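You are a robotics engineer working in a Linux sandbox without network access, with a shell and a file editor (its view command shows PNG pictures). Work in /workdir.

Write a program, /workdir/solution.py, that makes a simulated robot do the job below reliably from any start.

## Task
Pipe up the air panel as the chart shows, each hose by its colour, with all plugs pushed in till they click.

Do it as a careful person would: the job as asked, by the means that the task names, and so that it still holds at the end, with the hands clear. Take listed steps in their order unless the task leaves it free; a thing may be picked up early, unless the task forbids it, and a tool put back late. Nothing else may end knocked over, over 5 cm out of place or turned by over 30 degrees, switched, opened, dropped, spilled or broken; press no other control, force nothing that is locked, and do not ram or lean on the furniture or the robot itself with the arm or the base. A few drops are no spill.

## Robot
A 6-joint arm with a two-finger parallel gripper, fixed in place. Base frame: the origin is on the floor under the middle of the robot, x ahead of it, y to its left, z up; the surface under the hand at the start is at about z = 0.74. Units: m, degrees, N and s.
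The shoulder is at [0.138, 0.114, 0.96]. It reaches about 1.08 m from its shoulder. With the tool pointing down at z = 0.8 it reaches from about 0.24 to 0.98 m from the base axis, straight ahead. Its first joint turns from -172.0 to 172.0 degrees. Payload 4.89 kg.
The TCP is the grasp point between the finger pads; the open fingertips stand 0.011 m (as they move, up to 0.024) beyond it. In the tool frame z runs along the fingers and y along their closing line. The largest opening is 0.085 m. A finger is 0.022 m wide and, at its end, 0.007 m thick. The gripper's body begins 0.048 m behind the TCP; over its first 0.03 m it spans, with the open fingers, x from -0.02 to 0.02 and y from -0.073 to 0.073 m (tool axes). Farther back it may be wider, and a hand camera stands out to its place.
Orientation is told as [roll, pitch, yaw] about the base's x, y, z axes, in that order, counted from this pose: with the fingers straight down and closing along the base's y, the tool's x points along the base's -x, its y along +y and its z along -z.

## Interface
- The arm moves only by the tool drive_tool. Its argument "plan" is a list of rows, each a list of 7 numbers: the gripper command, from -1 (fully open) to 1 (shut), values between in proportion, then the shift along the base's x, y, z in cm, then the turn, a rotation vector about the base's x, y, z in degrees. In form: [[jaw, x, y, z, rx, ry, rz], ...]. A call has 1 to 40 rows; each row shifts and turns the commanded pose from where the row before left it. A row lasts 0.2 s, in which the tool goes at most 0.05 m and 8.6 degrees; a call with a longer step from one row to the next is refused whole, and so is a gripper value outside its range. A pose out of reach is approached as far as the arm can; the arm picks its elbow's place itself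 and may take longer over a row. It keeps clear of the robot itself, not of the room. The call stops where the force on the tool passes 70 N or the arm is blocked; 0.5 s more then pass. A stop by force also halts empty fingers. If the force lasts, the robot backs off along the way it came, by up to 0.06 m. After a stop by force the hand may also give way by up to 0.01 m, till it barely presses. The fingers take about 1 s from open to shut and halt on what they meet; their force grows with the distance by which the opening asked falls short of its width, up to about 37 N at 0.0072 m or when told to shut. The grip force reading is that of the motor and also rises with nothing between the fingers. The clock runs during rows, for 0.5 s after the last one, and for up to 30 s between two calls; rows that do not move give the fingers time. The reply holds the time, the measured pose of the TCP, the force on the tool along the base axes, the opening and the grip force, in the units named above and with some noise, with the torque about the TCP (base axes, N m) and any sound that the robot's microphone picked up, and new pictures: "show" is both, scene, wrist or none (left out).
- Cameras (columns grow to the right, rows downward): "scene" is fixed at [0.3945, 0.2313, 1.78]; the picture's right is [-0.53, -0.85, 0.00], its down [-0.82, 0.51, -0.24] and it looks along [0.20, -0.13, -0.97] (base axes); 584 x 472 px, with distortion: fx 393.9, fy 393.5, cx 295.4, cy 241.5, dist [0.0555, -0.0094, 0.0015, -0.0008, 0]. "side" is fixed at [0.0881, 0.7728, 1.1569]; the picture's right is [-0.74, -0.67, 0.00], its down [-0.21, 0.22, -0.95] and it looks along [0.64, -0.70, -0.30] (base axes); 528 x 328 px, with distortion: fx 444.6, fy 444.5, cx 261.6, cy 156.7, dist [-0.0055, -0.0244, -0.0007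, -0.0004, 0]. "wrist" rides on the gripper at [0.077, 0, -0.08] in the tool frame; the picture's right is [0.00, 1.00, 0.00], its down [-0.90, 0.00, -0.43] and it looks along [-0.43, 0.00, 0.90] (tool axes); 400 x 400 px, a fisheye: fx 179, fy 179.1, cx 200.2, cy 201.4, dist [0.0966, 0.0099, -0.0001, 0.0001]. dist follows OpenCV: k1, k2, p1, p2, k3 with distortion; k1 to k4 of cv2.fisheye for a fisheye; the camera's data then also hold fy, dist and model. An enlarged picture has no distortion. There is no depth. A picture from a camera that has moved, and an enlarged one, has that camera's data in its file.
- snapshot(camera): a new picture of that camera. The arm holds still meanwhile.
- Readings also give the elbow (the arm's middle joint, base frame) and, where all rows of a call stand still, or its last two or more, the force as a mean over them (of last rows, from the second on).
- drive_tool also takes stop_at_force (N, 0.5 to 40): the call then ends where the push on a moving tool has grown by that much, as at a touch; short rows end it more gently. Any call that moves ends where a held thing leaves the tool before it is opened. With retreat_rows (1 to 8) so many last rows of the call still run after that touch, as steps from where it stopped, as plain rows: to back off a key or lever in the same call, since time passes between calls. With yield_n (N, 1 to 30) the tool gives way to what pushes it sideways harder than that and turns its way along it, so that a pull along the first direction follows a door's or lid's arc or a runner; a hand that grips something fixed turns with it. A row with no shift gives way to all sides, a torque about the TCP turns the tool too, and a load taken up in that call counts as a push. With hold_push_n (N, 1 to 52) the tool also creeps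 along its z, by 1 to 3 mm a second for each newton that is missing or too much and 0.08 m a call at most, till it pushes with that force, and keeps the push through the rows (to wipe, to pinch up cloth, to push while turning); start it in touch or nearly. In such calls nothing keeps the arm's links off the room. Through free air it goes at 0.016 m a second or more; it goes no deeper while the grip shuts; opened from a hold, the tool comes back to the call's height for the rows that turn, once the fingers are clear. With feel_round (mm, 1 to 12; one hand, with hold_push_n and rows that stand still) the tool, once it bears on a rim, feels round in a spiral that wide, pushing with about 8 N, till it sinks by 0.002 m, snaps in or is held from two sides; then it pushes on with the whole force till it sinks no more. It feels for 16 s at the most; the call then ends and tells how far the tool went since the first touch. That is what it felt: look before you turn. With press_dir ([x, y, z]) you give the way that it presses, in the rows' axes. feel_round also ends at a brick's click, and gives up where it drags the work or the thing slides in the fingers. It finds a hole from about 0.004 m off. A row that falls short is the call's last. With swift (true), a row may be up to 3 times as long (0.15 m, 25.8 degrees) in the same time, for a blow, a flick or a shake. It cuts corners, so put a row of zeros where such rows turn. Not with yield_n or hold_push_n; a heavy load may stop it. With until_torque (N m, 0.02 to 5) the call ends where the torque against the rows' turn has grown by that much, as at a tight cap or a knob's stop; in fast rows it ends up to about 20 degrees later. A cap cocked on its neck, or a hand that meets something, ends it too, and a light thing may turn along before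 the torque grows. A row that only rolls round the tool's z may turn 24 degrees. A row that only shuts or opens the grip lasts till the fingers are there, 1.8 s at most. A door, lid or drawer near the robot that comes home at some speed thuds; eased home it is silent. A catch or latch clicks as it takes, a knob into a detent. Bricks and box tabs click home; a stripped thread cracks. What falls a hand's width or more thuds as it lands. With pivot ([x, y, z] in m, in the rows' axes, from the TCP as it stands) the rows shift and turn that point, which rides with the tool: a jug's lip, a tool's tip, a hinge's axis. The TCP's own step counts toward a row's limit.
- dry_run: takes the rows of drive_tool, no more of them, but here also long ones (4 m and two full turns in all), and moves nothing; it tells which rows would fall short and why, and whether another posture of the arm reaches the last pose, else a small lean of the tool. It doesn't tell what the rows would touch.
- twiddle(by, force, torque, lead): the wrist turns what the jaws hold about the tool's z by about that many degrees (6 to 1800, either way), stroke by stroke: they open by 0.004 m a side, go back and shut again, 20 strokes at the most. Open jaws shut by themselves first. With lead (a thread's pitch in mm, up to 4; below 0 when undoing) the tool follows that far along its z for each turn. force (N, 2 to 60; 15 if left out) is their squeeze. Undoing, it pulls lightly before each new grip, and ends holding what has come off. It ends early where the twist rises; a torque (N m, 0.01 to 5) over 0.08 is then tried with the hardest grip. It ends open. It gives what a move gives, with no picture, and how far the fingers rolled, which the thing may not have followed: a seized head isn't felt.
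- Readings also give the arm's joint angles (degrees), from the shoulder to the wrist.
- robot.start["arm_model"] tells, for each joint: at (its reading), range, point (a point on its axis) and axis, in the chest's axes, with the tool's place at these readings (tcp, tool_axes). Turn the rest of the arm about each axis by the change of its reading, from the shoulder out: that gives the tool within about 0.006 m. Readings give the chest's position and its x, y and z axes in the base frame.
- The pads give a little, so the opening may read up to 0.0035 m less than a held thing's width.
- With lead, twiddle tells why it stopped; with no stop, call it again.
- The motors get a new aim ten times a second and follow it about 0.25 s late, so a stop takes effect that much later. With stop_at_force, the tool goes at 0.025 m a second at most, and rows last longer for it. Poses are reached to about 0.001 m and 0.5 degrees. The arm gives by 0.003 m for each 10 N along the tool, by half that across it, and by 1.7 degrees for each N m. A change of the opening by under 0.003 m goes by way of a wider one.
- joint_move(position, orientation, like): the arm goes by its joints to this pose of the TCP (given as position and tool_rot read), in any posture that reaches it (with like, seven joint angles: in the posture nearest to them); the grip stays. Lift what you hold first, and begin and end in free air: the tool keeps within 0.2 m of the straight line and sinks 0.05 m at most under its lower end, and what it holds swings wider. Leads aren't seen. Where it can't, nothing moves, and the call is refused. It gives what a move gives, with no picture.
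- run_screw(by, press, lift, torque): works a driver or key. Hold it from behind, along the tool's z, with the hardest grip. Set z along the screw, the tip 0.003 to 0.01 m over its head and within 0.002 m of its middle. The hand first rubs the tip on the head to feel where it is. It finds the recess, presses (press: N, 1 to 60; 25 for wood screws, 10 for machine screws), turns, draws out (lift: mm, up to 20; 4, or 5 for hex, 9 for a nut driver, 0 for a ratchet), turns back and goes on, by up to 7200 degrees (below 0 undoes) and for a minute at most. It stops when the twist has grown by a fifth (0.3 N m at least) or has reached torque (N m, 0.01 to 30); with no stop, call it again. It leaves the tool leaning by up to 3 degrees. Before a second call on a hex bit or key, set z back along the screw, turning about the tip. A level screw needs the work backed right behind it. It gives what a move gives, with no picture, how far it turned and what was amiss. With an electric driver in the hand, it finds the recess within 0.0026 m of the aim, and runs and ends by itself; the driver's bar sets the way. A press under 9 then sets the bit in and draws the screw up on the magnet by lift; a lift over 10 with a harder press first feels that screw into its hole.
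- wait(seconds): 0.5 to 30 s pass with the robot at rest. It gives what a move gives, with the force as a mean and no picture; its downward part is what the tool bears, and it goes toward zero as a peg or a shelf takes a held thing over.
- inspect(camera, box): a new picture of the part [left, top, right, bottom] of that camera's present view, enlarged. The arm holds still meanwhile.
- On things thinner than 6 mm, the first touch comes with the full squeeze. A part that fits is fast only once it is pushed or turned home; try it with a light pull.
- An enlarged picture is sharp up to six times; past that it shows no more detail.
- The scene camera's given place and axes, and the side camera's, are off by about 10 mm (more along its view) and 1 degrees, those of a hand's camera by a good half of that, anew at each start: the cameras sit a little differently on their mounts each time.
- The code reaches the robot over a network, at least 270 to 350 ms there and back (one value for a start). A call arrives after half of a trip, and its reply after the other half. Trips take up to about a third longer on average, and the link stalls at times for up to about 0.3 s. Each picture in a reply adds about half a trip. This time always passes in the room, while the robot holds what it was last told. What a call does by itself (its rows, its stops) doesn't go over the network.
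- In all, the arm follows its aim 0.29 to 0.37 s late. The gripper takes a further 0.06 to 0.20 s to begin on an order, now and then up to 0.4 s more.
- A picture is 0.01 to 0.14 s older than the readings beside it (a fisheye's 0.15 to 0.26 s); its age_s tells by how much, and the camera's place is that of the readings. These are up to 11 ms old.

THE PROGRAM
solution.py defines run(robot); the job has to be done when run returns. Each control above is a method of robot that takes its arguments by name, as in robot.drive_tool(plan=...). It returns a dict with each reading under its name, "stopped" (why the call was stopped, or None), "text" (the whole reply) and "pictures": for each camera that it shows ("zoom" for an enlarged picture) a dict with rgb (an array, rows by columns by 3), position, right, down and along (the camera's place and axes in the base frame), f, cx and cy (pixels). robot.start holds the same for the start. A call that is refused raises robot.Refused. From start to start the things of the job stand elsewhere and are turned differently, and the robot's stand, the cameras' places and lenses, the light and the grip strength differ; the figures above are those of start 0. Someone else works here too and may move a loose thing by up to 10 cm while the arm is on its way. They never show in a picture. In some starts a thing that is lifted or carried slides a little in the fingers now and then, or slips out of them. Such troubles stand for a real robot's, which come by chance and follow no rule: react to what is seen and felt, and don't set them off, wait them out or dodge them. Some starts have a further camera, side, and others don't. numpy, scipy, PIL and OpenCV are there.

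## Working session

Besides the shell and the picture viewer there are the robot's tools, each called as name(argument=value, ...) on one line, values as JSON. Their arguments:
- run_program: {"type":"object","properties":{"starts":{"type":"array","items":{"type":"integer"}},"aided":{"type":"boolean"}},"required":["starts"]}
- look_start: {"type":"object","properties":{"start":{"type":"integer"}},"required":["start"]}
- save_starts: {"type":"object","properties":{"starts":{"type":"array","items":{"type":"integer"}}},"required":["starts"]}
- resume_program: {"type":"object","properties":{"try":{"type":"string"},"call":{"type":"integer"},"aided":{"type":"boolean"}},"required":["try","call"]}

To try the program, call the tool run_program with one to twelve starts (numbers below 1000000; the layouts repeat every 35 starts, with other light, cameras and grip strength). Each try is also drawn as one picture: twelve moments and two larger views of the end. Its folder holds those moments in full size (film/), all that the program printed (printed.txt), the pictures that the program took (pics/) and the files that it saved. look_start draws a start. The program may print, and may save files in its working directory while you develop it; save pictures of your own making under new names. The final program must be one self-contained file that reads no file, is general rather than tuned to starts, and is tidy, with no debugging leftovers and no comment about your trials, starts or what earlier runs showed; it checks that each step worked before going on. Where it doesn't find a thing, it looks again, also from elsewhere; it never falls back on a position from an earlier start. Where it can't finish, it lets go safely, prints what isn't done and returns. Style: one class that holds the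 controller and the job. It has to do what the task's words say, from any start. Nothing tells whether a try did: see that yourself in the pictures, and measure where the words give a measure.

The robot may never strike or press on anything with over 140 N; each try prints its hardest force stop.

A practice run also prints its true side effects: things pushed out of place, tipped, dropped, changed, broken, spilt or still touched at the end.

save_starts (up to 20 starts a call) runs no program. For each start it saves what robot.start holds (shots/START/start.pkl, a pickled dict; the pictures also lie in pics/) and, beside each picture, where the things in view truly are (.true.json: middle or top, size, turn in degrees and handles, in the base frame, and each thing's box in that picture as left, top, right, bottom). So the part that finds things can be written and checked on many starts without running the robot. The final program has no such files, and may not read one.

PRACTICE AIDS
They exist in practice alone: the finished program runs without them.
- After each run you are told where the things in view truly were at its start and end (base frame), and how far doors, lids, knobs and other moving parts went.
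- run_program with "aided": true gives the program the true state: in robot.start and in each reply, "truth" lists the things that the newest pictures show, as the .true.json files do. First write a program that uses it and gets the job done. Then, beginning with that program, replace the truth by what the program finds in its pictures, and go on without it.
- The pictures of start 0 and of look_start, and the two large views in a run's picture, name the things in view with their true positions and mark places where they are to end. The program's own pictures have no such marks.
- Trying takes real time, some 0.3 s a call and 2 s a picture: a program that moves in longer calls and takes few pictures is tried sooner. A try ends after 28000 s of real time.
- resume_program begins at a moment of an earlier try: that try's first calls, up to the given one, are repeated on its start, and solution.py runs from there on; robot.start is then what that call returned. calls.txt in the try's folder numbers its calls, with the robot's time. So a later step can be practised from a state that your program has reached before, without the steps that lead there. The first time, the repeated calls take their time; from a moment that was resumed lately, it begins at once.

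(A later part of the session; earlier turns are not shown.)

View /tmp/m2.png

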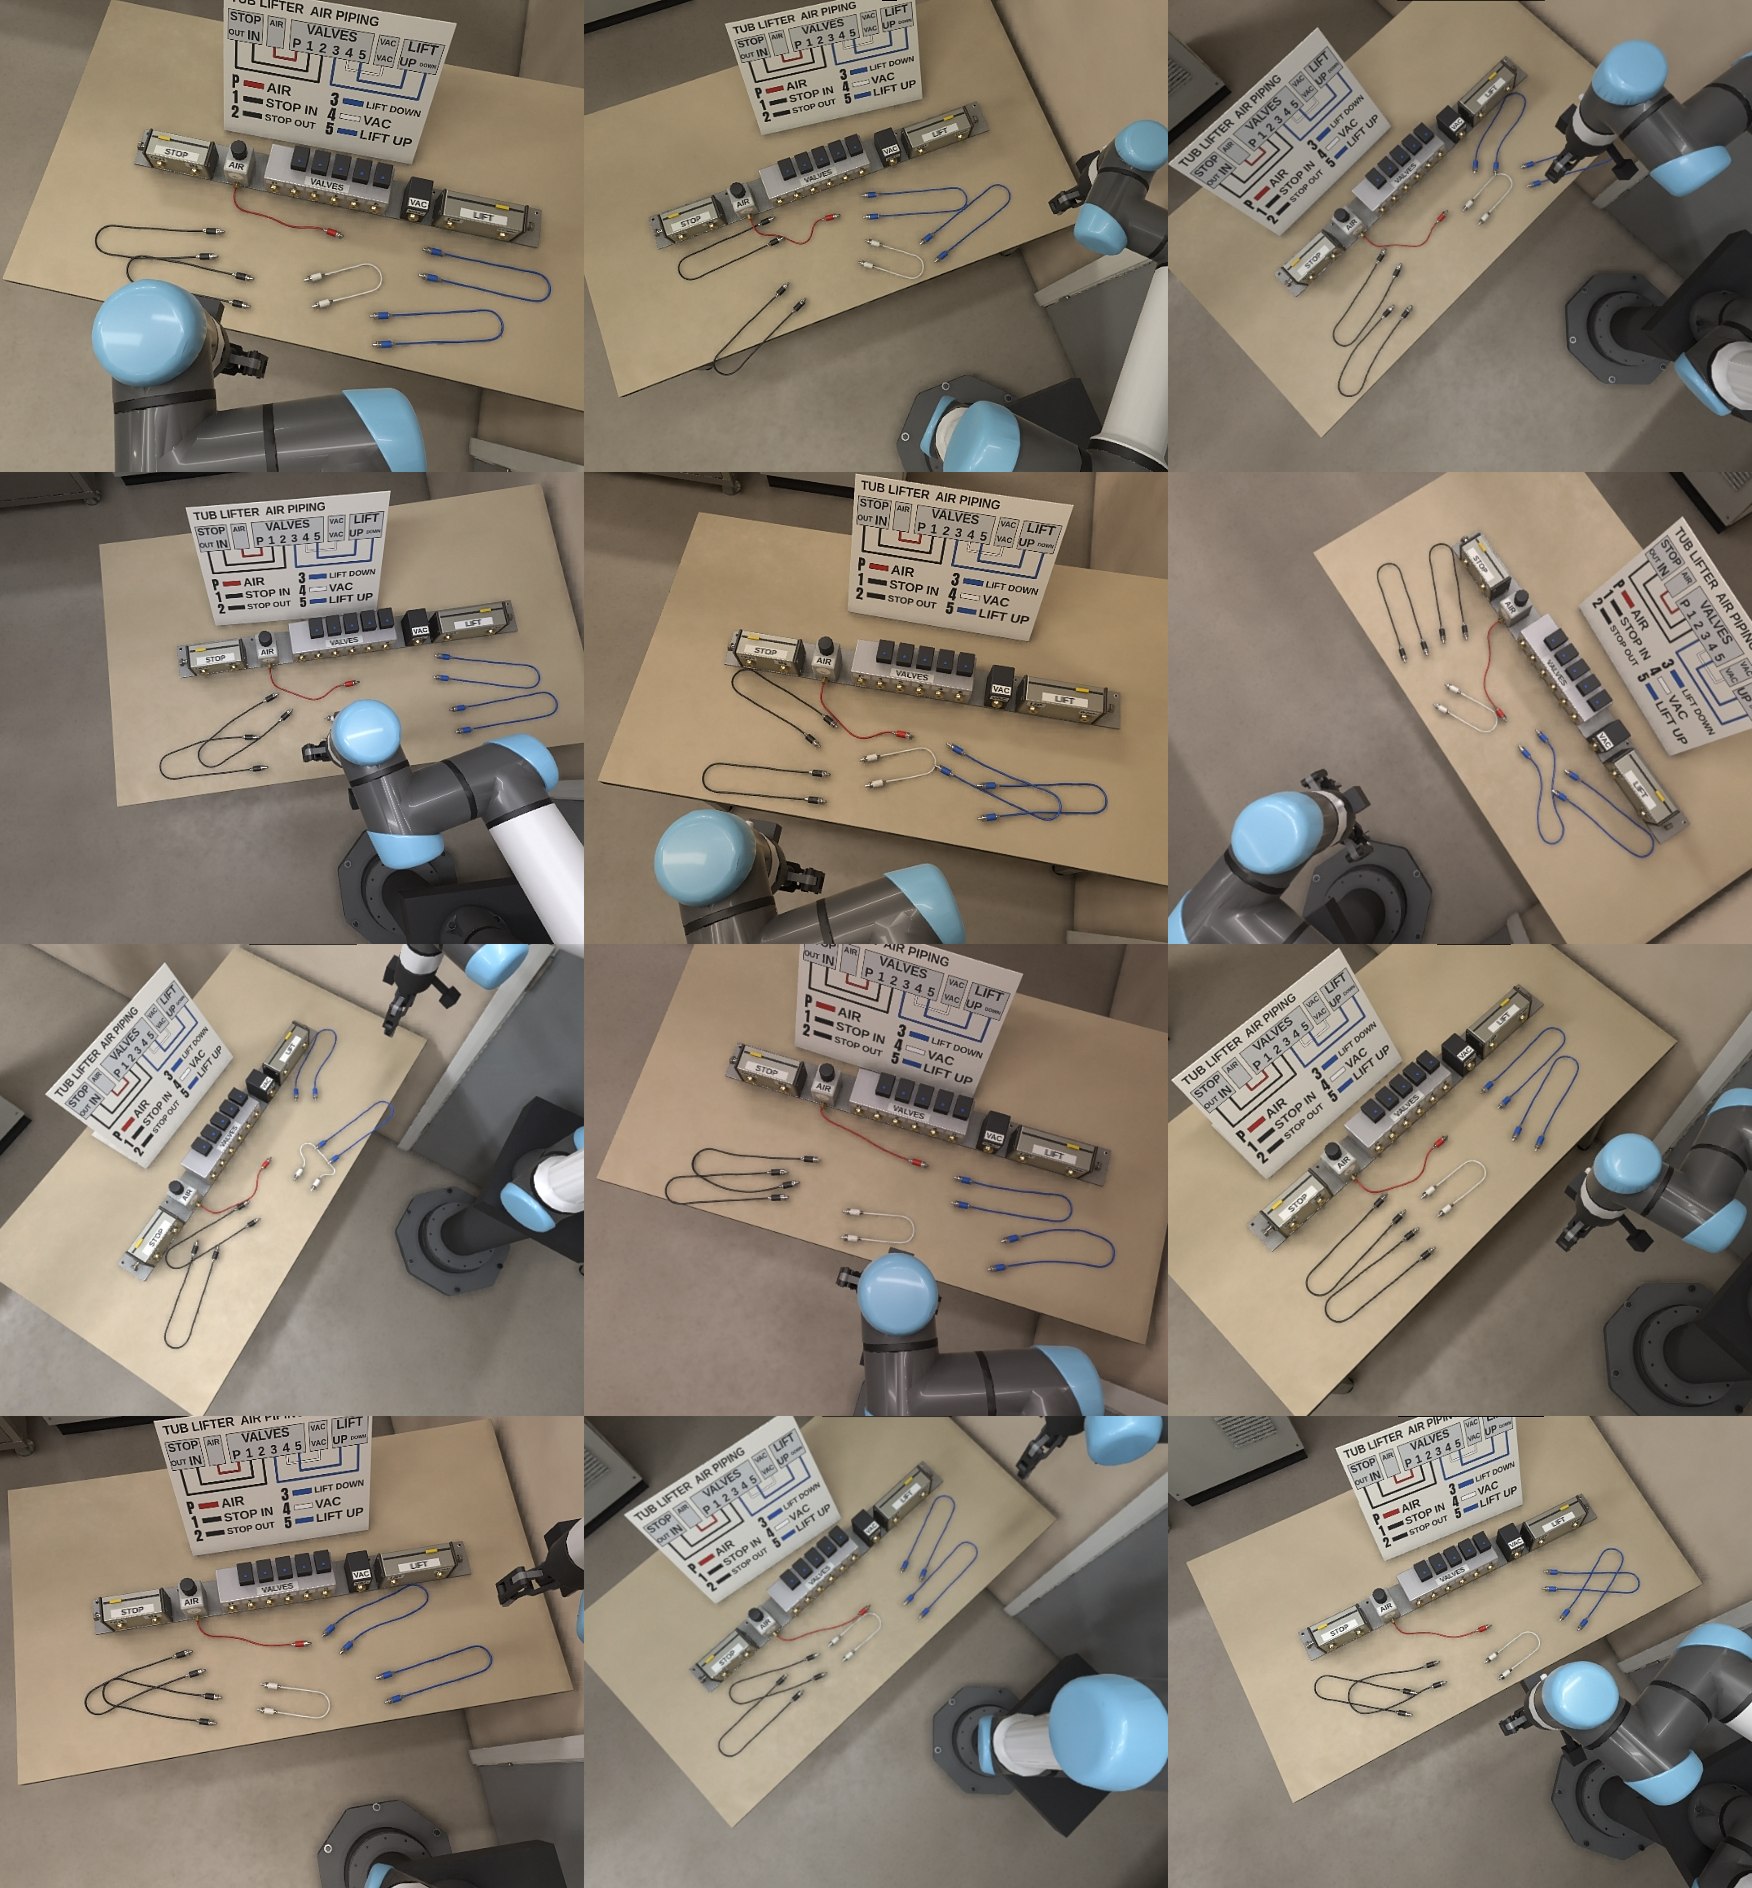

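View /tmp/m3.png

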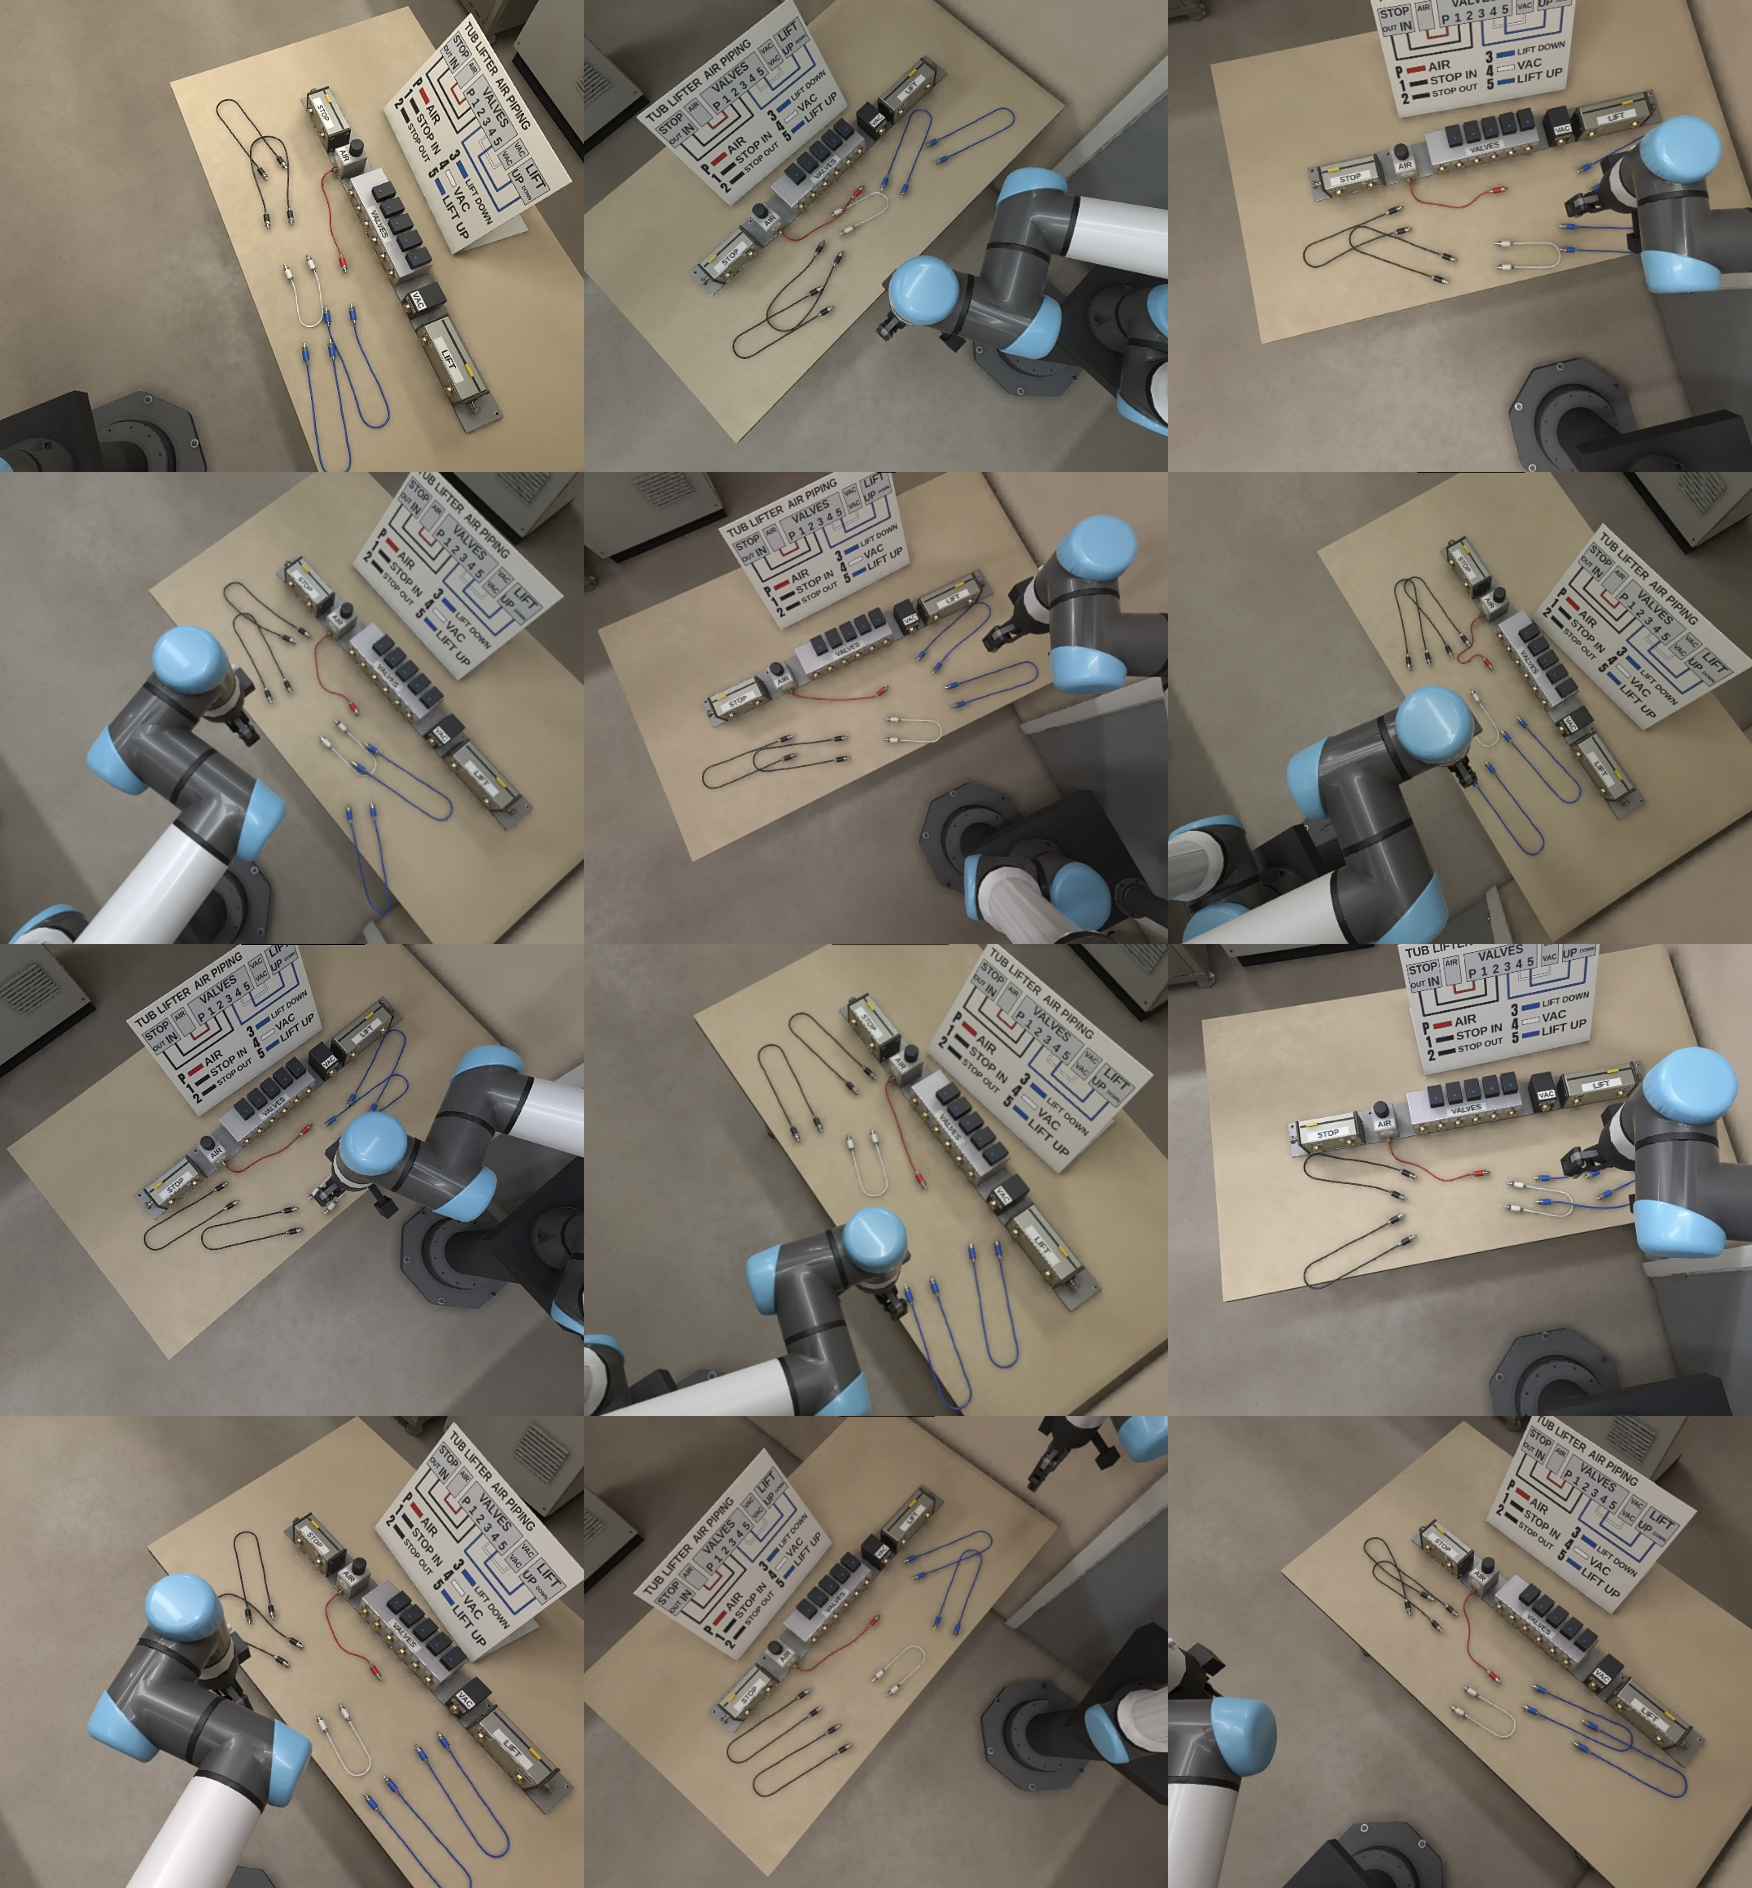

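```bash
mkdir -p /workdir/dev; cd /workdir; cat > dev/base.py <<'E'
import pickle, time
import numpy as np, cv2
from scipy.spatial.transform import Rotation as Rot

R0 = np.diag([-1.0, 1.0, -1.0])
def tool_R(rep):
    return Rot.from_euler('xyz', rep['tool_rot'], degrees=True).as_matrix() @ R0
def ori(yaw=0, pitch=0, roll=0):
    return Rot.from_euler('xyz', [roll, pitch, yaw], degrees=True).as_matrix() @ R0
def cam_R(p):
    return np.array([p['right'], p['down'], p['along']], float)
def project(p, X):
    X = np.atleast_2d(X).astype(float)
    c = (X - p['position']) @ cam_R(p).T
    fy = p.get('fy', p['f']); model = p.get('model')
    if model == 'fisheye':
        r = np.hypot(c[:,0], c[:,1]); th = np.arctan2(r, c[:,2]); k = p['dist']
        d = th*(1+k[0]*th**2+k[1]*th**4+k[2]*th**6+k[3]*th**8)
        x = c[:,0]*d/np.maximum(r,1e-9); y = c[:,1]*d/np.maximum(r,1e-9)
    else:
        x = c[:,0]/c[:,2]; y = c[:,1]/c[:,2]
        if model == 'radial':
            k1,k2,p1,p2,k3 = p['dist']; r2=x*x+y*y; g=1+k1*r2+k2*r2**2+k3*r2**3
            x,y = x*g+2*p1*x*y+p2*(r2+2*x*x), y*g+p1*(r2+2*y*y)+2*p2*x*y
    return np.stack([p['f']*x+p['cx'], fy*y+p['cy']],1)
def rays(p, uv):
    uv = np.atleast_2d(uv).astype(float)
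    K = np.array([[p['f'],0,p['cx']],[0,p.get('fy',p['f']),p['cy']],[0,0,1]])
    if p.get('model')=='fisheye': n = cv2.fisheye.undistortPoints(uv[:,None],K,np.array(p['dist'],float))[:,0]
    elif p.get('model')=='radial': n = cv2.undistortPoints(uv[:,None],K,np.array(p['dist'],float))[:,0]
    else: n = (uv-[p['cx'],p['cy']])/[K[0,0],K[1,1]]
    d = np.c_[n,np.ones(len(n))] @ cam_R(p)
    return d/np.linalg.norm(d,axis=1,keepdims=True)
def on_plane(p, uv, z):
    d = rays(p,uv); return p['position'] + d*((z-p['position'][2])/d[:,2])[:,None]

class Base:
    def __init__(s, robot):
        s.r = robot; s.last = robot.start; s.jaw = -1.0
        s.p = np.array(robot.start['position']); s.R = tool_R(robot.start); s.log=[]
    def rows(s, p, R, step=0.045, turn=8.0):
        dp = np.array(p)-s.p; rv = Rot.from_matrix(R@s.R.T).as_rotvec(degrees=True)
        n = int(max(1,np.ceil(np.linalg.norm(dp)/step), np.ceil(np.linalg.norm(rv)/turn)))
        return [[s.jaw,*(dp*100/n),*(rv/n)]]*n
    def go(s, p, R=None, step=0.045, **kw):
        R = s.R if R is None else R
        rows = [[float(v) for v in r] for r in s.rows(p,R,step)]
        for i in range(0,len(rows),40):
            s.last = s.r.drive_tool(plan=rows[i:i+40], **kw)
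            if s.last['stopped']: break
        s.p=np.array(p,float); s.R=R
        if s.last['stopped']:
            s.p=np.array(s.last['position']); s.R=tool_R(s.last)
        return s.last
    def grip(s, jaw):
        s.jaw=jaw; s.last=s.r.drive_tool(plan=[[jaw,0,0,0,0,0,0]]); return s.last
    def keep(s, tag, rep):
        s.log.append((tag,rep)); return rep
    def snap(s, cam='wrist', tag=''):
        rep=s.r.snapshot(camera=cam); s.keep(tag,dict(rep,state=dict(s.last,pictures=None))); return rep['pictures'][cam]
    def zoom(s, cam, box, tag=''):
        rep=s.r.inspect(camera=cam, box=[int(b) for b in box]); s.keep(tag,dict(rep,state=dict(s.last,pictures=None))); return rep['pictures']['zoom']
    def save(s):
        pickle.dump(s.log, open('log.pkl','wb'))
E
python3 - <<'E'
import sys; sys.path.insert(0,'/workdir/dev')
from base import *
d=pickle.load(open('/workdir/shots/0/start.pkl','rb'))
p=d['pictures']['scene']
print(on_plane(p,[[128,255],[168,231],[199,217],[222,200],[295,157],[312,143],[335,128],[372,106]],0.77))
E
cat dev/base.py > solution.py; cat >> solution.py <<'E'
def run(robot):
    b=Base(robot)
    z=b.zoom('scene',[30,0,260,190]); print({k:(v if k!='rgb' else v.shape) for k,v in z.items()})
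    z=b.zoom('scene',[100,170,230,270]); print({k:(v if k!='rgb' else v.shape) for k,v in z.items()})
    z=b.zoom('scene',[0,0,584,472]); print({k:(v if k!='rgb' else v.shape) for k,v in z.items()})
    for y in (0.40,0.25,0.12,-0.02,-0.15):
        print(b.go([0.72,y,0.84],ori())['text'])
        b.snap()
        z=b.zoom('wrist',[120,150,280,310]); print({k:(v if k!='rgb' else v.shape) for k,v in z.items()})
    b.save()
E
```

```text
[[ 0.80239878  0.4880093   0.77      ]
 [ 0.80568425  0.37135567  0.77      ]
 [ 0.79682532  0.28384162  0.77      ]
 [ 0.80642515  0.20829383  0.77      ]
 [ 0.80944852 -0.02594275  0.77      ]
 [ 0.82029846 -0.08884634  0.77      ]
 [ 0.82486893 -0.16878746  0.77      ]
 [ 0.82654601 -0.29606812  0.77      ]]
```

run_program(starts=[0])

```text
start 0: the program ran to its end; ended at 20 s after 18 calls; force stops 0; side effects: none; picture: runs/003_start0/film.png
truly, at the start (base frame, m): black air hose middle [0.699, 0.522, 0.746]; black hose plug middle [0.647, 0.402, 0.747], turned 149.0 degrees; black hose plug middle [0.702, 0.39, 0.747], turned -9.0 degrees; black air hose middle [0.685, 0.45, 0.743]; black hose plug middle [0.66, 0.313, 0.747], turned -3.0 degrees; black hose plug middle [0.717, 0.315, 0.747], turned 7.0 degrees; blue air hose middle [0.727, -0.117, 0.742]; blue hose plug middle [0.658, 0.003, 0.747], turned 5.0 degrees; blue hose plug middle [0.712, 0.021, 0.747], turned -132.0 degrees; white air hose middle [0.584, 0.051, 0.743]; white hose plug middle [0.539, 0.126, 0.747], turned -41.0 degrees; white hose plug middle [0.594, 0.138, 0.747], turned -107.0 degrees; blue air hose middle [0.732, -0.26, 0.743]; blue hose plug middle [0.672, -0.136, 0.747], turned -161.0 degrees; blue hose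 plug middle [0.726, -0.121, 0.747], turned -174.0 degrees; red air hose middle [0.704, 0.239, 0.746]
truly, at the end (base frame, m): black air hose middle [0.699, 0.522, 0.746]; black hose plug middle [0.647, 0.402, 0.747], turned 149.0 degrees; black hose plug middle [0.702, 0.39, 0.747], turned -9.0 degrees; black air hose middle [0.685, 0.45, 0.743]; black hose plug middle [0.66, 0.313, 0.747], turned -3.0 degrees; black hose plug middle [0.717, 0.315, 0.747], turned 7.0 degrees; blue air hose middle [0.727, -0.117, 0.742]; blue hose plug middle [0.658, 0.003, 0.747], turned 5.0 degrees; blue hose plug middle [0.712, 0.021, 0.747], turned -132.0 degrees; white air hose middle [0.584, 0.051, 0.743]; white hose plug middle [0.539, 0.126, 0.747], turned -41.0 degrees; white hose plug middle [0.594, 0.138, 0.747], turned -107.0 degrees; blue air hose middle [0.732, -0.26, 0.743]; blue hose plug middle [0.672, -0.136, 0.747], turned -161.0 degrees; blue hose plug middle [0.726, -0.121, 0.747], turned -174.0 degrees; red air hose middle [0.704, 0.239, 0.746]
0.3191, 0.0509, 1.2933]
joints allow a turn about the tool's z of: [160.0, -180.0]
chest position: [-0.0001, 0.0001, 0.9602]
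chest axes: [[1.0, 0.0, 0.0], [0.0, 1.0, 0.0], [0.0, 0.0, 1.0]]
{'position': array([0.6448, 0.2505, 0.9202]), 'right': array([ 7.e-04,  1.e+00, -8.e-04]), 'down': array([ 9.031e-01, -3.000e-04,  4.293e-01]), 'along': array([ 0.4293, -0.001 , -0.9031]), 'f': 387.7, 'cx': 200.3, 'cy': 123.6, 'age_s': 0.194, 'rgb': (400, 400, 3)}
t: 13.3
position: [0.7188, 0.1193, 0.8394]
tool_rot: [0.2, 0.0, 0.0]
force: [0.3, -0.7, -0.5]
torque: [-0.01, 0.01, 0.02]
opening: 0.0851
grip_force: 0.1
joint angles: [-1.3, 34.2, 0.0, 91.8, 126.0, 89.8, -1.3]
elbow: [0.2993, -0.0006, 1.3137]
joints allow a turn about the tool's z of: [170.0, -170.0]
chest position: [-0.0001, 0.0001, 0.9602]
chest axes: [[1.0, -0.0001, 0.0], [0.0001, 1.0, 0.0], [0.0, 0.0, 1.0]]
{'position': array([0.6421, 0.1183, 0.9195]), 'right': array([ 8.e-04,  1.e+00, -9.e-04]), 'down': array([ 9.031e-01, -2.000e-04,  4.294e-01]), 'along': array([ 0.4294, -0.0011, -0.9031]), 'f': 387.7, 'cx': 200.3, 'cy': 123.6, 'age_s': 0.215, 'rgb': (400, 400, 3)}
t: 16.3
position: [0.7204, -0.0187, 0.8388]
tool_rot: [0.1, 0.0, 0.0]
force: [0.1, 0.1, 0.1]
torque: [-0.03, 0.0, 0.04]
opening: 0.0851
grip_force: 0.0
joint angles: [-13.4, 33.2, 0.0, 93.6, 126.8, 89.9, -13.4]
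elbow: [0.2874, -0.0479, 1.3165]
joints allow a turn about the tool's z of: [180.0, -160.0]
chest position: [-0.0001, 0.0001, 0.9602]
chest axes: [[1.0, -0.0001, 0.0], [0.0001, 1.0, 0.0], [0.0, 0.0, 1.0]]
{'position': array([ 0.6433, -0.0198,  0.919 ]), 'right': array([ 6.e-04,  1.e+00, -8.e-04]), 'down': array([ 9.031e-01, -2.000e-04,  4.295e-01]), 'along': array([ 0.4295, -0.001 , -0.9031]), 'f': 387.7, 'cx': 200.3, 'cy': 123.6, 'age_s': 0.205, 'rgb': (400, 400, 3)}
t: 19.1
position: [0.7219, -0.1506, 0.8386]
tool_rot: [0.2, 0.0, 0.0]
force: [0.0, 0.0, 0.5]
torque: [0.0, 0.0, -0.01]
opening: 0.0851
grip_force: 0.0
joint angles: [-24.2, 35.3, 0.0, 90.0, 125.2, 89.9, -24.2]
elbow: [0.2875, -0.0931, 1.3093]
joints allow a turn about the tool's z of: [200.0, -150.0]
chest position: [-0.0001, -0.0, 0.9602]
chest axes: [[1.0, -0.0001, 0.0], [0.0001, 1.0, 0.0], [0.0, 0.0, 1.0]]
{'position': array([ 0.645 , -0.1515,  0.9189]), 'right': array([ 1.e-03,  1.e+00, -7.e-04]), 'down': array([ 9.030e-01, -6.000e-04,  4.297e-01]), 'along': array([ 0.4297, -0.0011, -0.903 ]), 'f': 387.7, 'cx': 200.3, 'cy': 123.6, 'age_s': 0.196, 'rgb': (400, 400, 3)}
```

```bash
cd /workdir; ls -R runs/003_start0 | head -80; cat runs/003_start0/calls.txt | cut -c1-200; head -5 runs/003_start0/printed.txt; cat > dev/mont.py <<'E'
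import sys
from PIL import Image
def mont(ims, cols, out='/tmp/m.png', scale=1):
    ims=[Image.open(i) if isinstance(i,str) else (Image.fromarray(i) if not isinstance(i,Image.Image) else i) for i in ims]
    if scale!=1: ims=[im.resize((int(im.width*scale),int(im.height*scale)),Image.LANCZOS) for im in ims]
    W=max(i.width for i in ims);H=max(i.height for i in ims)
    M=Image.new('RGB',(W*cols,H*((len(ims)+cols-1)//cols)))
    for i,im in enumerate(ims): M.paste(im,((i%cols)*W,(i//cols)*H))
    M.save(out)
if __name__=='__main__':
    mont(sys.argv[3:],int(sys.argv[1]),scale=float(sys.argv[2]))
E
python3 dev/mont.py 4 1 $(ls runs/003_start0/pics/*.png | tail -13 | grep -v 000_ )
```

```text
runs/003_start0:
calls.txt
film
film.png
log.pkl
pics
printed.txt
solution.py

runs/003_start0/film:
00_0s.png
01_0s.png
02_7s.png
03_7s.png
04_7s.png
05_14s.png
06_14s.png
07_19s.png
08_19s.png
09_19s.png
10_20s.png
11_20s.png

runs/003_start0/pics:
000_scene.json
000_scene.png
000_side.json
000_side.png
000_wrist.json
000_wrist.png
001_zoom.json
001_zoom.png
002_zoom.json
002_zoom.png
003_zoom.json
003_zoom.png
006_wrist.json
006_wrist.png
007_zoom.json
007_zoom.png
009_wrist.json
009_wrist.png
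010_zoom.json
010_zoom.png
013_wrist.json
013_wrist.png
014_zoom.json
014_zoom.png
016_wrist.json
016_wrist.png
017_zoom.json
017_zoom.png
020_wrist.json
020_wrist.png
021_zoom.json
021_zoom.png
1 0.2 s inspect
2 0.8 s inspect
3 1.4 s inspect
4 6.5 s drive_tool
5 6.9 s snapshot
6 7.4 s inspect
7 10.6 s drive_tool
8 10.9 s snapshot
9 11.5 s inspect
10 13.3 s drive_tool
11 13.7 s snapshot
12 14.3 s inspect
13 16.3 s drive_tool
14 16.7 s snapshot
15 17.3 s inspect
16 19.1 s drive_tool
17 19.5 s snapshot
18 20.0 s inspect
{'position': array([0.3945, 0.2313, 1.78  ]), 'right': array([-0.5289, -0.8487,  0.    ]), 'down': array([-0.8246,  0.5138, -0.2368]), 'along': array([ 0.201 , -0.1252, -0.9716]), 'f': 999.8, 'cx': 664.8, 'cy': 603.2, 'age_s': 0.047, 'rgb': (475, 584, 3)}
{'position': array([0.3945, 0.2313, 1.78  ]), 'right': array([-0.5289, -0.8487,  0.    ]), 'down': array([-0.8246,  0.5138, -0.2368]), 'along': array([ 0.201 , -0.1252, -0.9716]), 'f': 1803.1, 'cx': 882.2, 'cy': 335.7, 'age_s': 0.037, 'rgb': (475, 584, 3)}
{'position': array([0.3945, 0.2313, 1.78  ]), 'right': array([-0.5289, -0.8487,  0.    ]), 'down': array([-0.8246,  0.5138, -0.2368]), 'along': array([ 0.201 , -0.1252, -0.9716]), 'f': 403.1, 'cx': 294.7, 'cy': 243.3, 'age_s': 0.048, 'rgb': (475, 584, 3)}
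t: 6.5
position: [0.7214, 0.3996, 0.8388]
```

View /tmp/m.png

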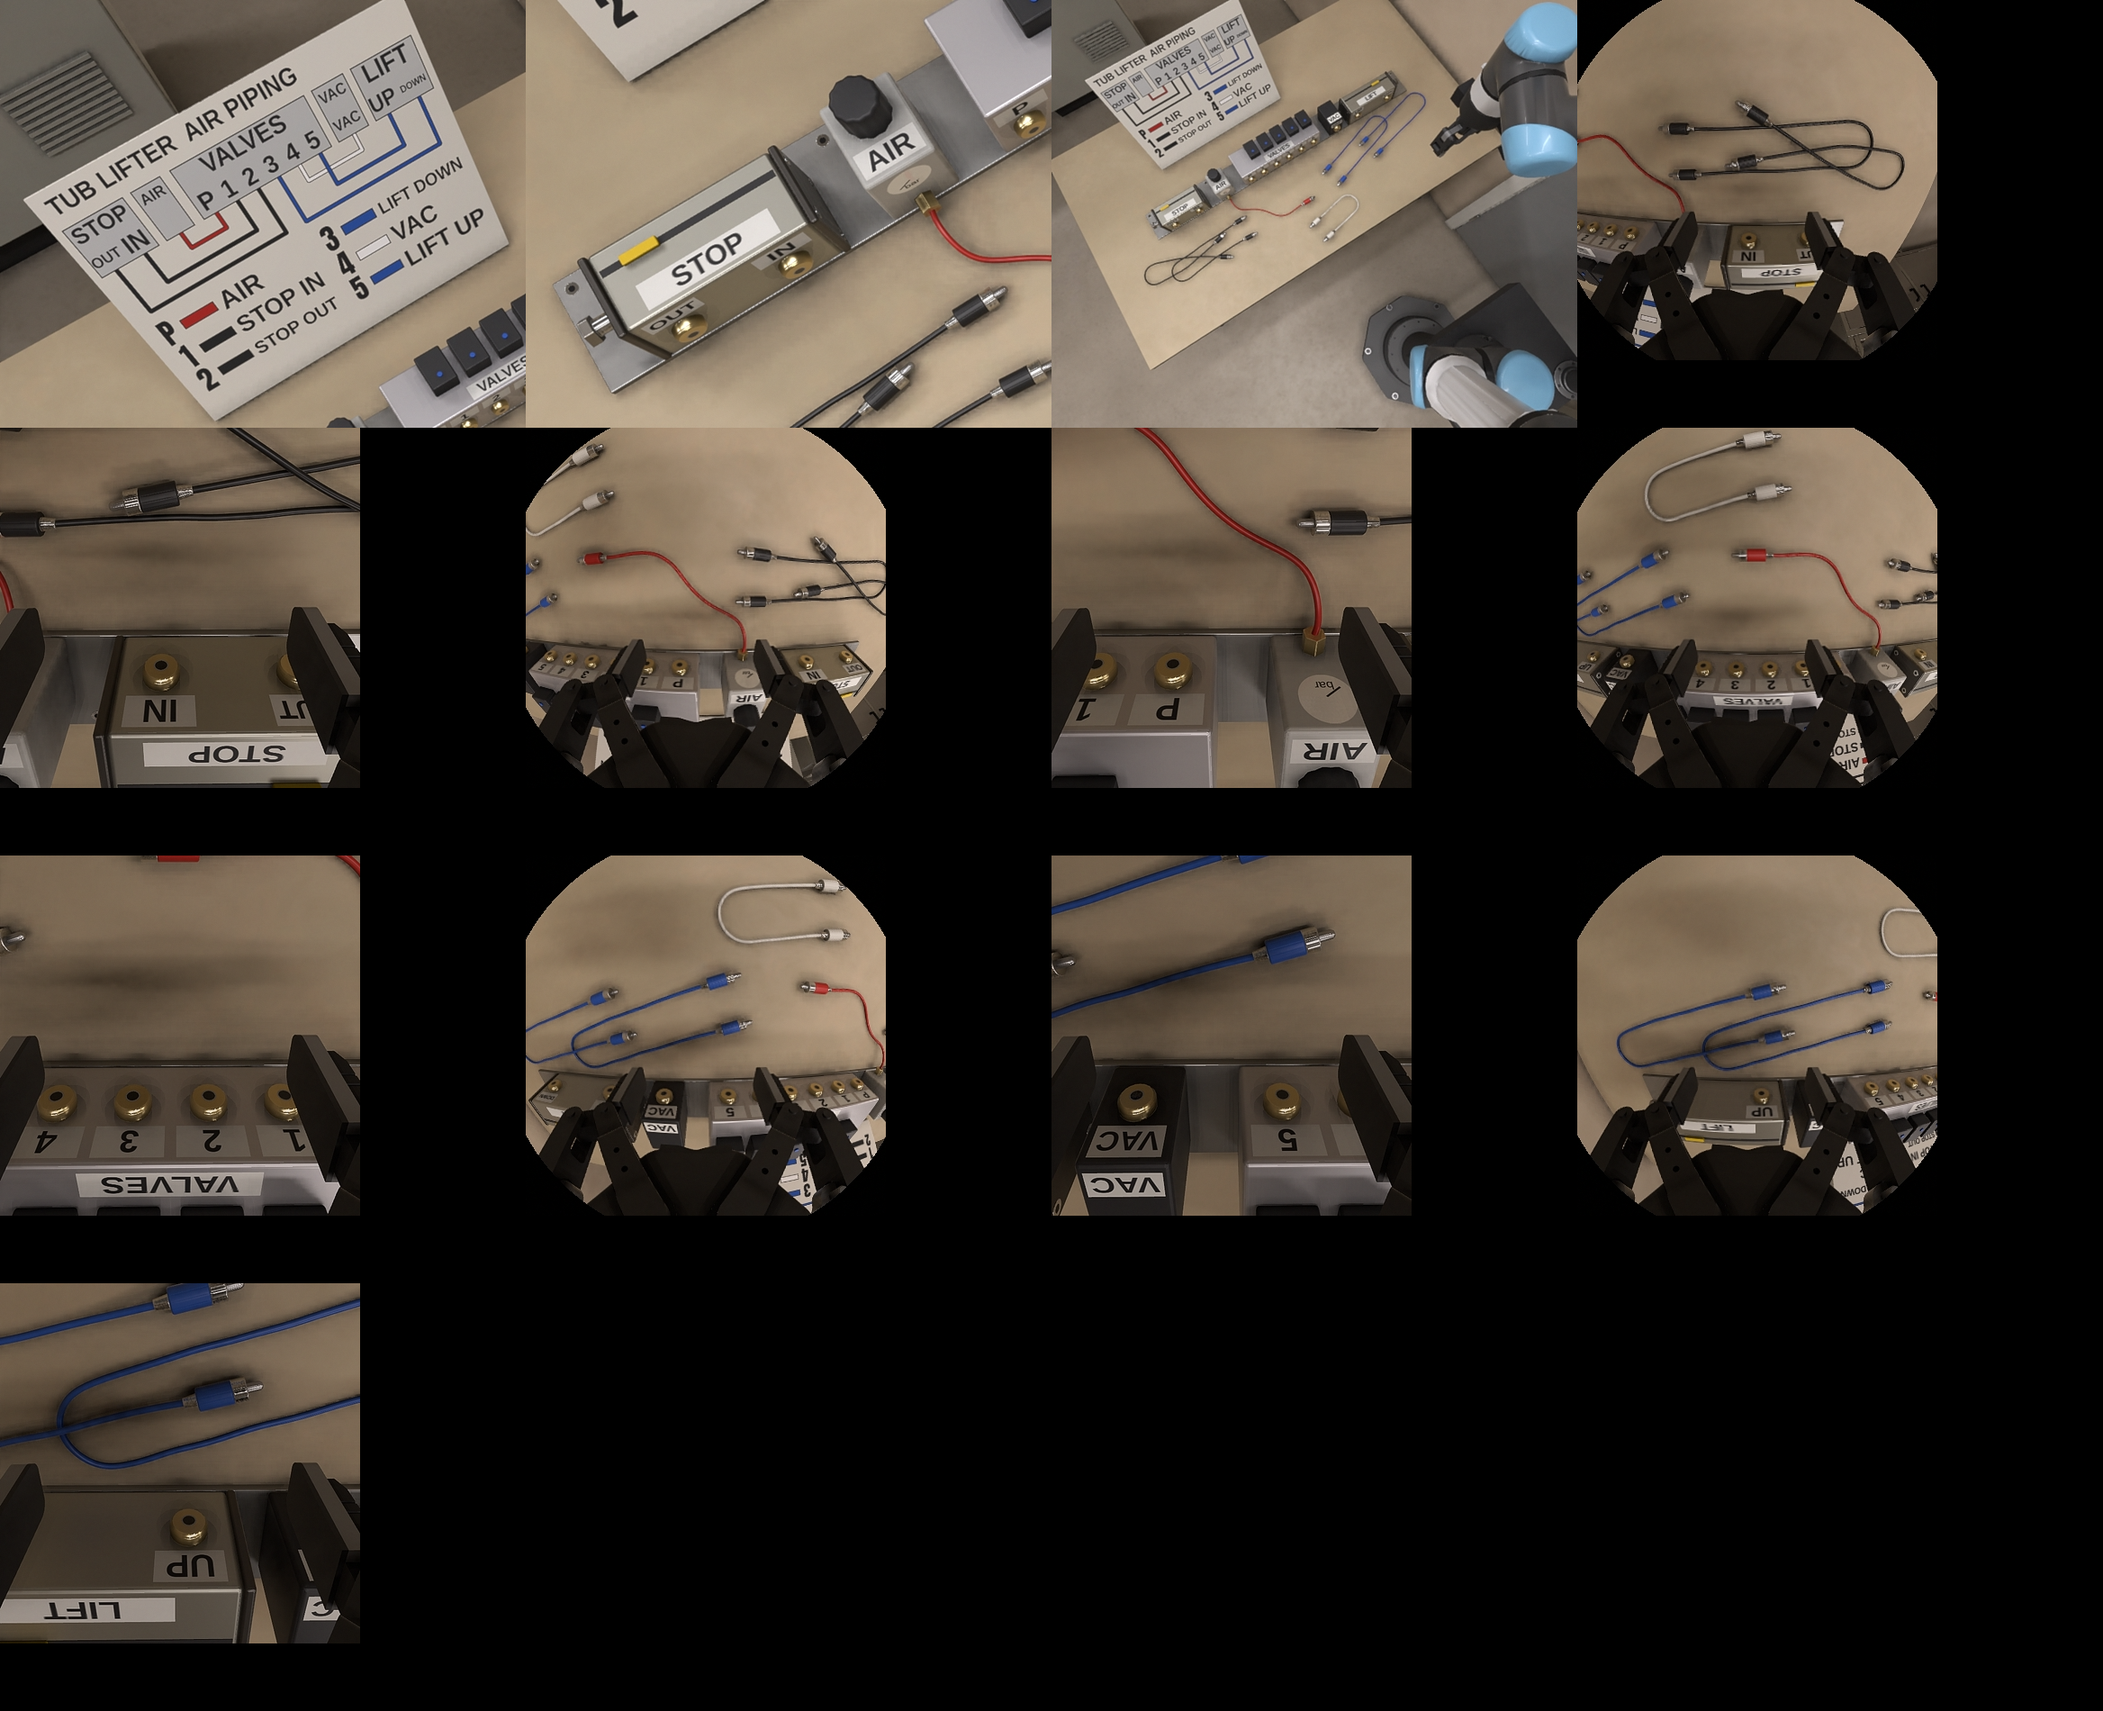

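```bash
cd /workdir; cat dev/base.py > solution.py; cat >> solution.py <<'E'
def look(b, X, half, tag=''):
    p=b.snap(tag=tag)
    u=project(p,X)[0]
    return b.zoom('wrist',[u[0]-half,u[1]-half,u[0]+half,u[1]+half],tag)
def run(robot):
    b=Base(robot)
    # plug from above
    print(b.go([0.75,0.021,0.86],ori())['text'])
    print(b.go([0.745,0.021,0.80],ori())['text'])
    look(b,[0.712,0.021,0.747],45)
    b.go([0.72,0.14,0.80],ori())
    look(b,[0.66,0.12,0.747],45)
    # sockets
    for pos,R in (([0.73,0.13,0.79],ori()),([0.70,0.13,0.79],ori()),([0.74,0.13,0.80],ori(0,-30)),([0.74,0.10,0.80],ori(0,20)),([0.72,0.13,0.80],ori(50)),([0.72,0.13,0.80],ori(-50))):
        r=b.go(pos,R); print(r['position'],r['tool_rot'],r['stopped'])
        look(b,[0.80,0.125,0.765],45)
    b.go([0.72,0.13,0.9],ori())
    b.zoom('side',[130,150,290,250])
    b.zoom('side',[0,180,160,280])
    b.save()
E
```

```text
(no output)
```

run_program(starts=[0])

```text
start 0: the program ran to its end; ended at 32 s after 28 calls; force stops 0; side effects: none; picture: runs/004_start0/film.png
truly, at the start (base frame, m): black air hose middle [0.699, 0.522, 0.746]; black hose plug middle [0.647, 0.402, 0.747], turned 149.0 degrees; black hose plug middle [0.702, 0.39, 0.747], turned -9.0 degrees; black air hose middle [0.685, 0.45, 0.743]; black hose plug middle [0.66, 0.313, 0.747], turned -3.0 degrees; black hose plug middle [0.717, 0.315, 0.747], turned 7.0 degrees; blue air hose middle [0.727, -0.117, 0.742]; blue hose plug middle [0.658, 0.003, 0.747], turned 5.0 degrees; blue hose plug middle [0.712, 0.021, 0.747], turned -132.0 degrees; white air hose middle [0.584, 0.051, 0.743]; white hose plug middle [0.539, 0.126, 0.747], turned -41.0 degrees; white hose plug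 middle [0.594, 0.138, 0.747], turned -107.0 degrees; blue air hose middle [0.732, -0.26, 0.743]; blue hose plug middle [0.672, -0.136, 0.747], turned -161.0 degrees; blue hose plug middle [0.726, -0.121, 0.747], turned -174.0 degrees; red air hose middle [0.704, 0.239, 0.746]
truly, at the end (base frame, m): black air hose middle [0.699, 0.522, 0.746]; black hose plug middle [0.647, 0.402, 0.747], turned 149.0 degrees; black hose plug middle [0.702, 0.39, 0.747], turned -9.0 degrees; black air hose middle [0.685, 0.45, 0.743]; black hose plug middle [0.66, 0.313, 0.747], turned -3.0 degrees; black hose plug middle [0.717, 0.315, 0.747], turned 7.0 degrees; blue air hose middle [0.727, -0.117, 0.742]; blue hose plug middle [0.658, 0.003, 0.747], turned 5.0 degrees; blue hose plug middle [0.712, 0.021, 0.747], turned -132.0 degrees; white air hose middle [0.584, 0.051, 0.743]; white hose plug middle [0.539, 0.126, 0.747], turned -41.0 degrees; white hose plug middle [0.594, 0.138, 0.747], turned -107.0 degrees; blue air hose middle [0.732, -0.26, 0.743]; blue hose plug middle [0.672, -0.136, 0.747], turned -161.0 degrees; blue hose plug middle [0.726, -0.121, 0.747], turned -174.0 degrees; red air hose middle [0.704, 0.239, 0.746]
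t: 2.7
position: [0.7491, 0.0206, 0.8588]
tool_rot: [-0.1, 0.1, 0.0]
force: [0.4, -0.1, -0.3]
torque: [-0.01, 0.01, 0.02]
opening: 0.0851
grip_force: 0.0
joint angles: [-9.5, 35.0, 0.0, 86.8, 121.7, 90.1, -9.4]
elbow: [0.3028, -0.0339, 1.3075]
joints allow a turn about the tool's z of: [180.0, -160.0]
chest position: [-0.0, 0.0001, 0.9602]
chest axes: [[1.0, 0.0001, -0.0001], [-0.0001, 1.0, 0.0], [0.0001, 0.0, 1.0]]
t: 4.2
position: [0.7454, 0.0218, 0.7997]
tool_rot: [0.0, 0.0, 0.0]
force: [0.3, -0.1, 0.3]
torque: [0.01, -0.05, -0.01]
opening: 0.0851
grip_force: 0.1
joint angles: [-9.4, 39.2, 0.0, 89.9, 129.1, 90.0, -9.4]
elbow: [0.3288, -0.0368, 1.2892]
joints allow a turn about the tool's z of: [180.0, -160.0]
chest position: [-0.0001, 0.0001, 0.9602]
chest axes: [[1.0, 0.0, 0.0], [0.0, 1.0, 0.0], [0.0, 0.0, 1.0]]
[0.7289, 0.1298, 0.7895] [0.0, 0.1, 0.0] None
[0.7, 0.1287, 0.7891] [0.0, -0.1, 0.0] None
[0.7408, 0.1307, 0.7997] [0.0, -29.8, 0.1] None
[0.7398, 0.1015, 0.7999] [-0.1, 20.1, -0.1] None
[0.7197, 0.1313, 0.8004] [0.1, 0.0, 50.0] None
[0.7197, 0.1312, 0.8004] [0.0, 0.0, -49.9] None
```

```bash
cd /workdir; python3 dev/mont.py 4 1 $(ls runs/004_start0/pics/*zoom.png | head -8); cp /tmp/m.png /tmp/ma.png; python3 dev/mont.py 2 1 $(ls runs/004_start0/pics/*zoom.png | tail -2)
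```

```text
(no output)
```

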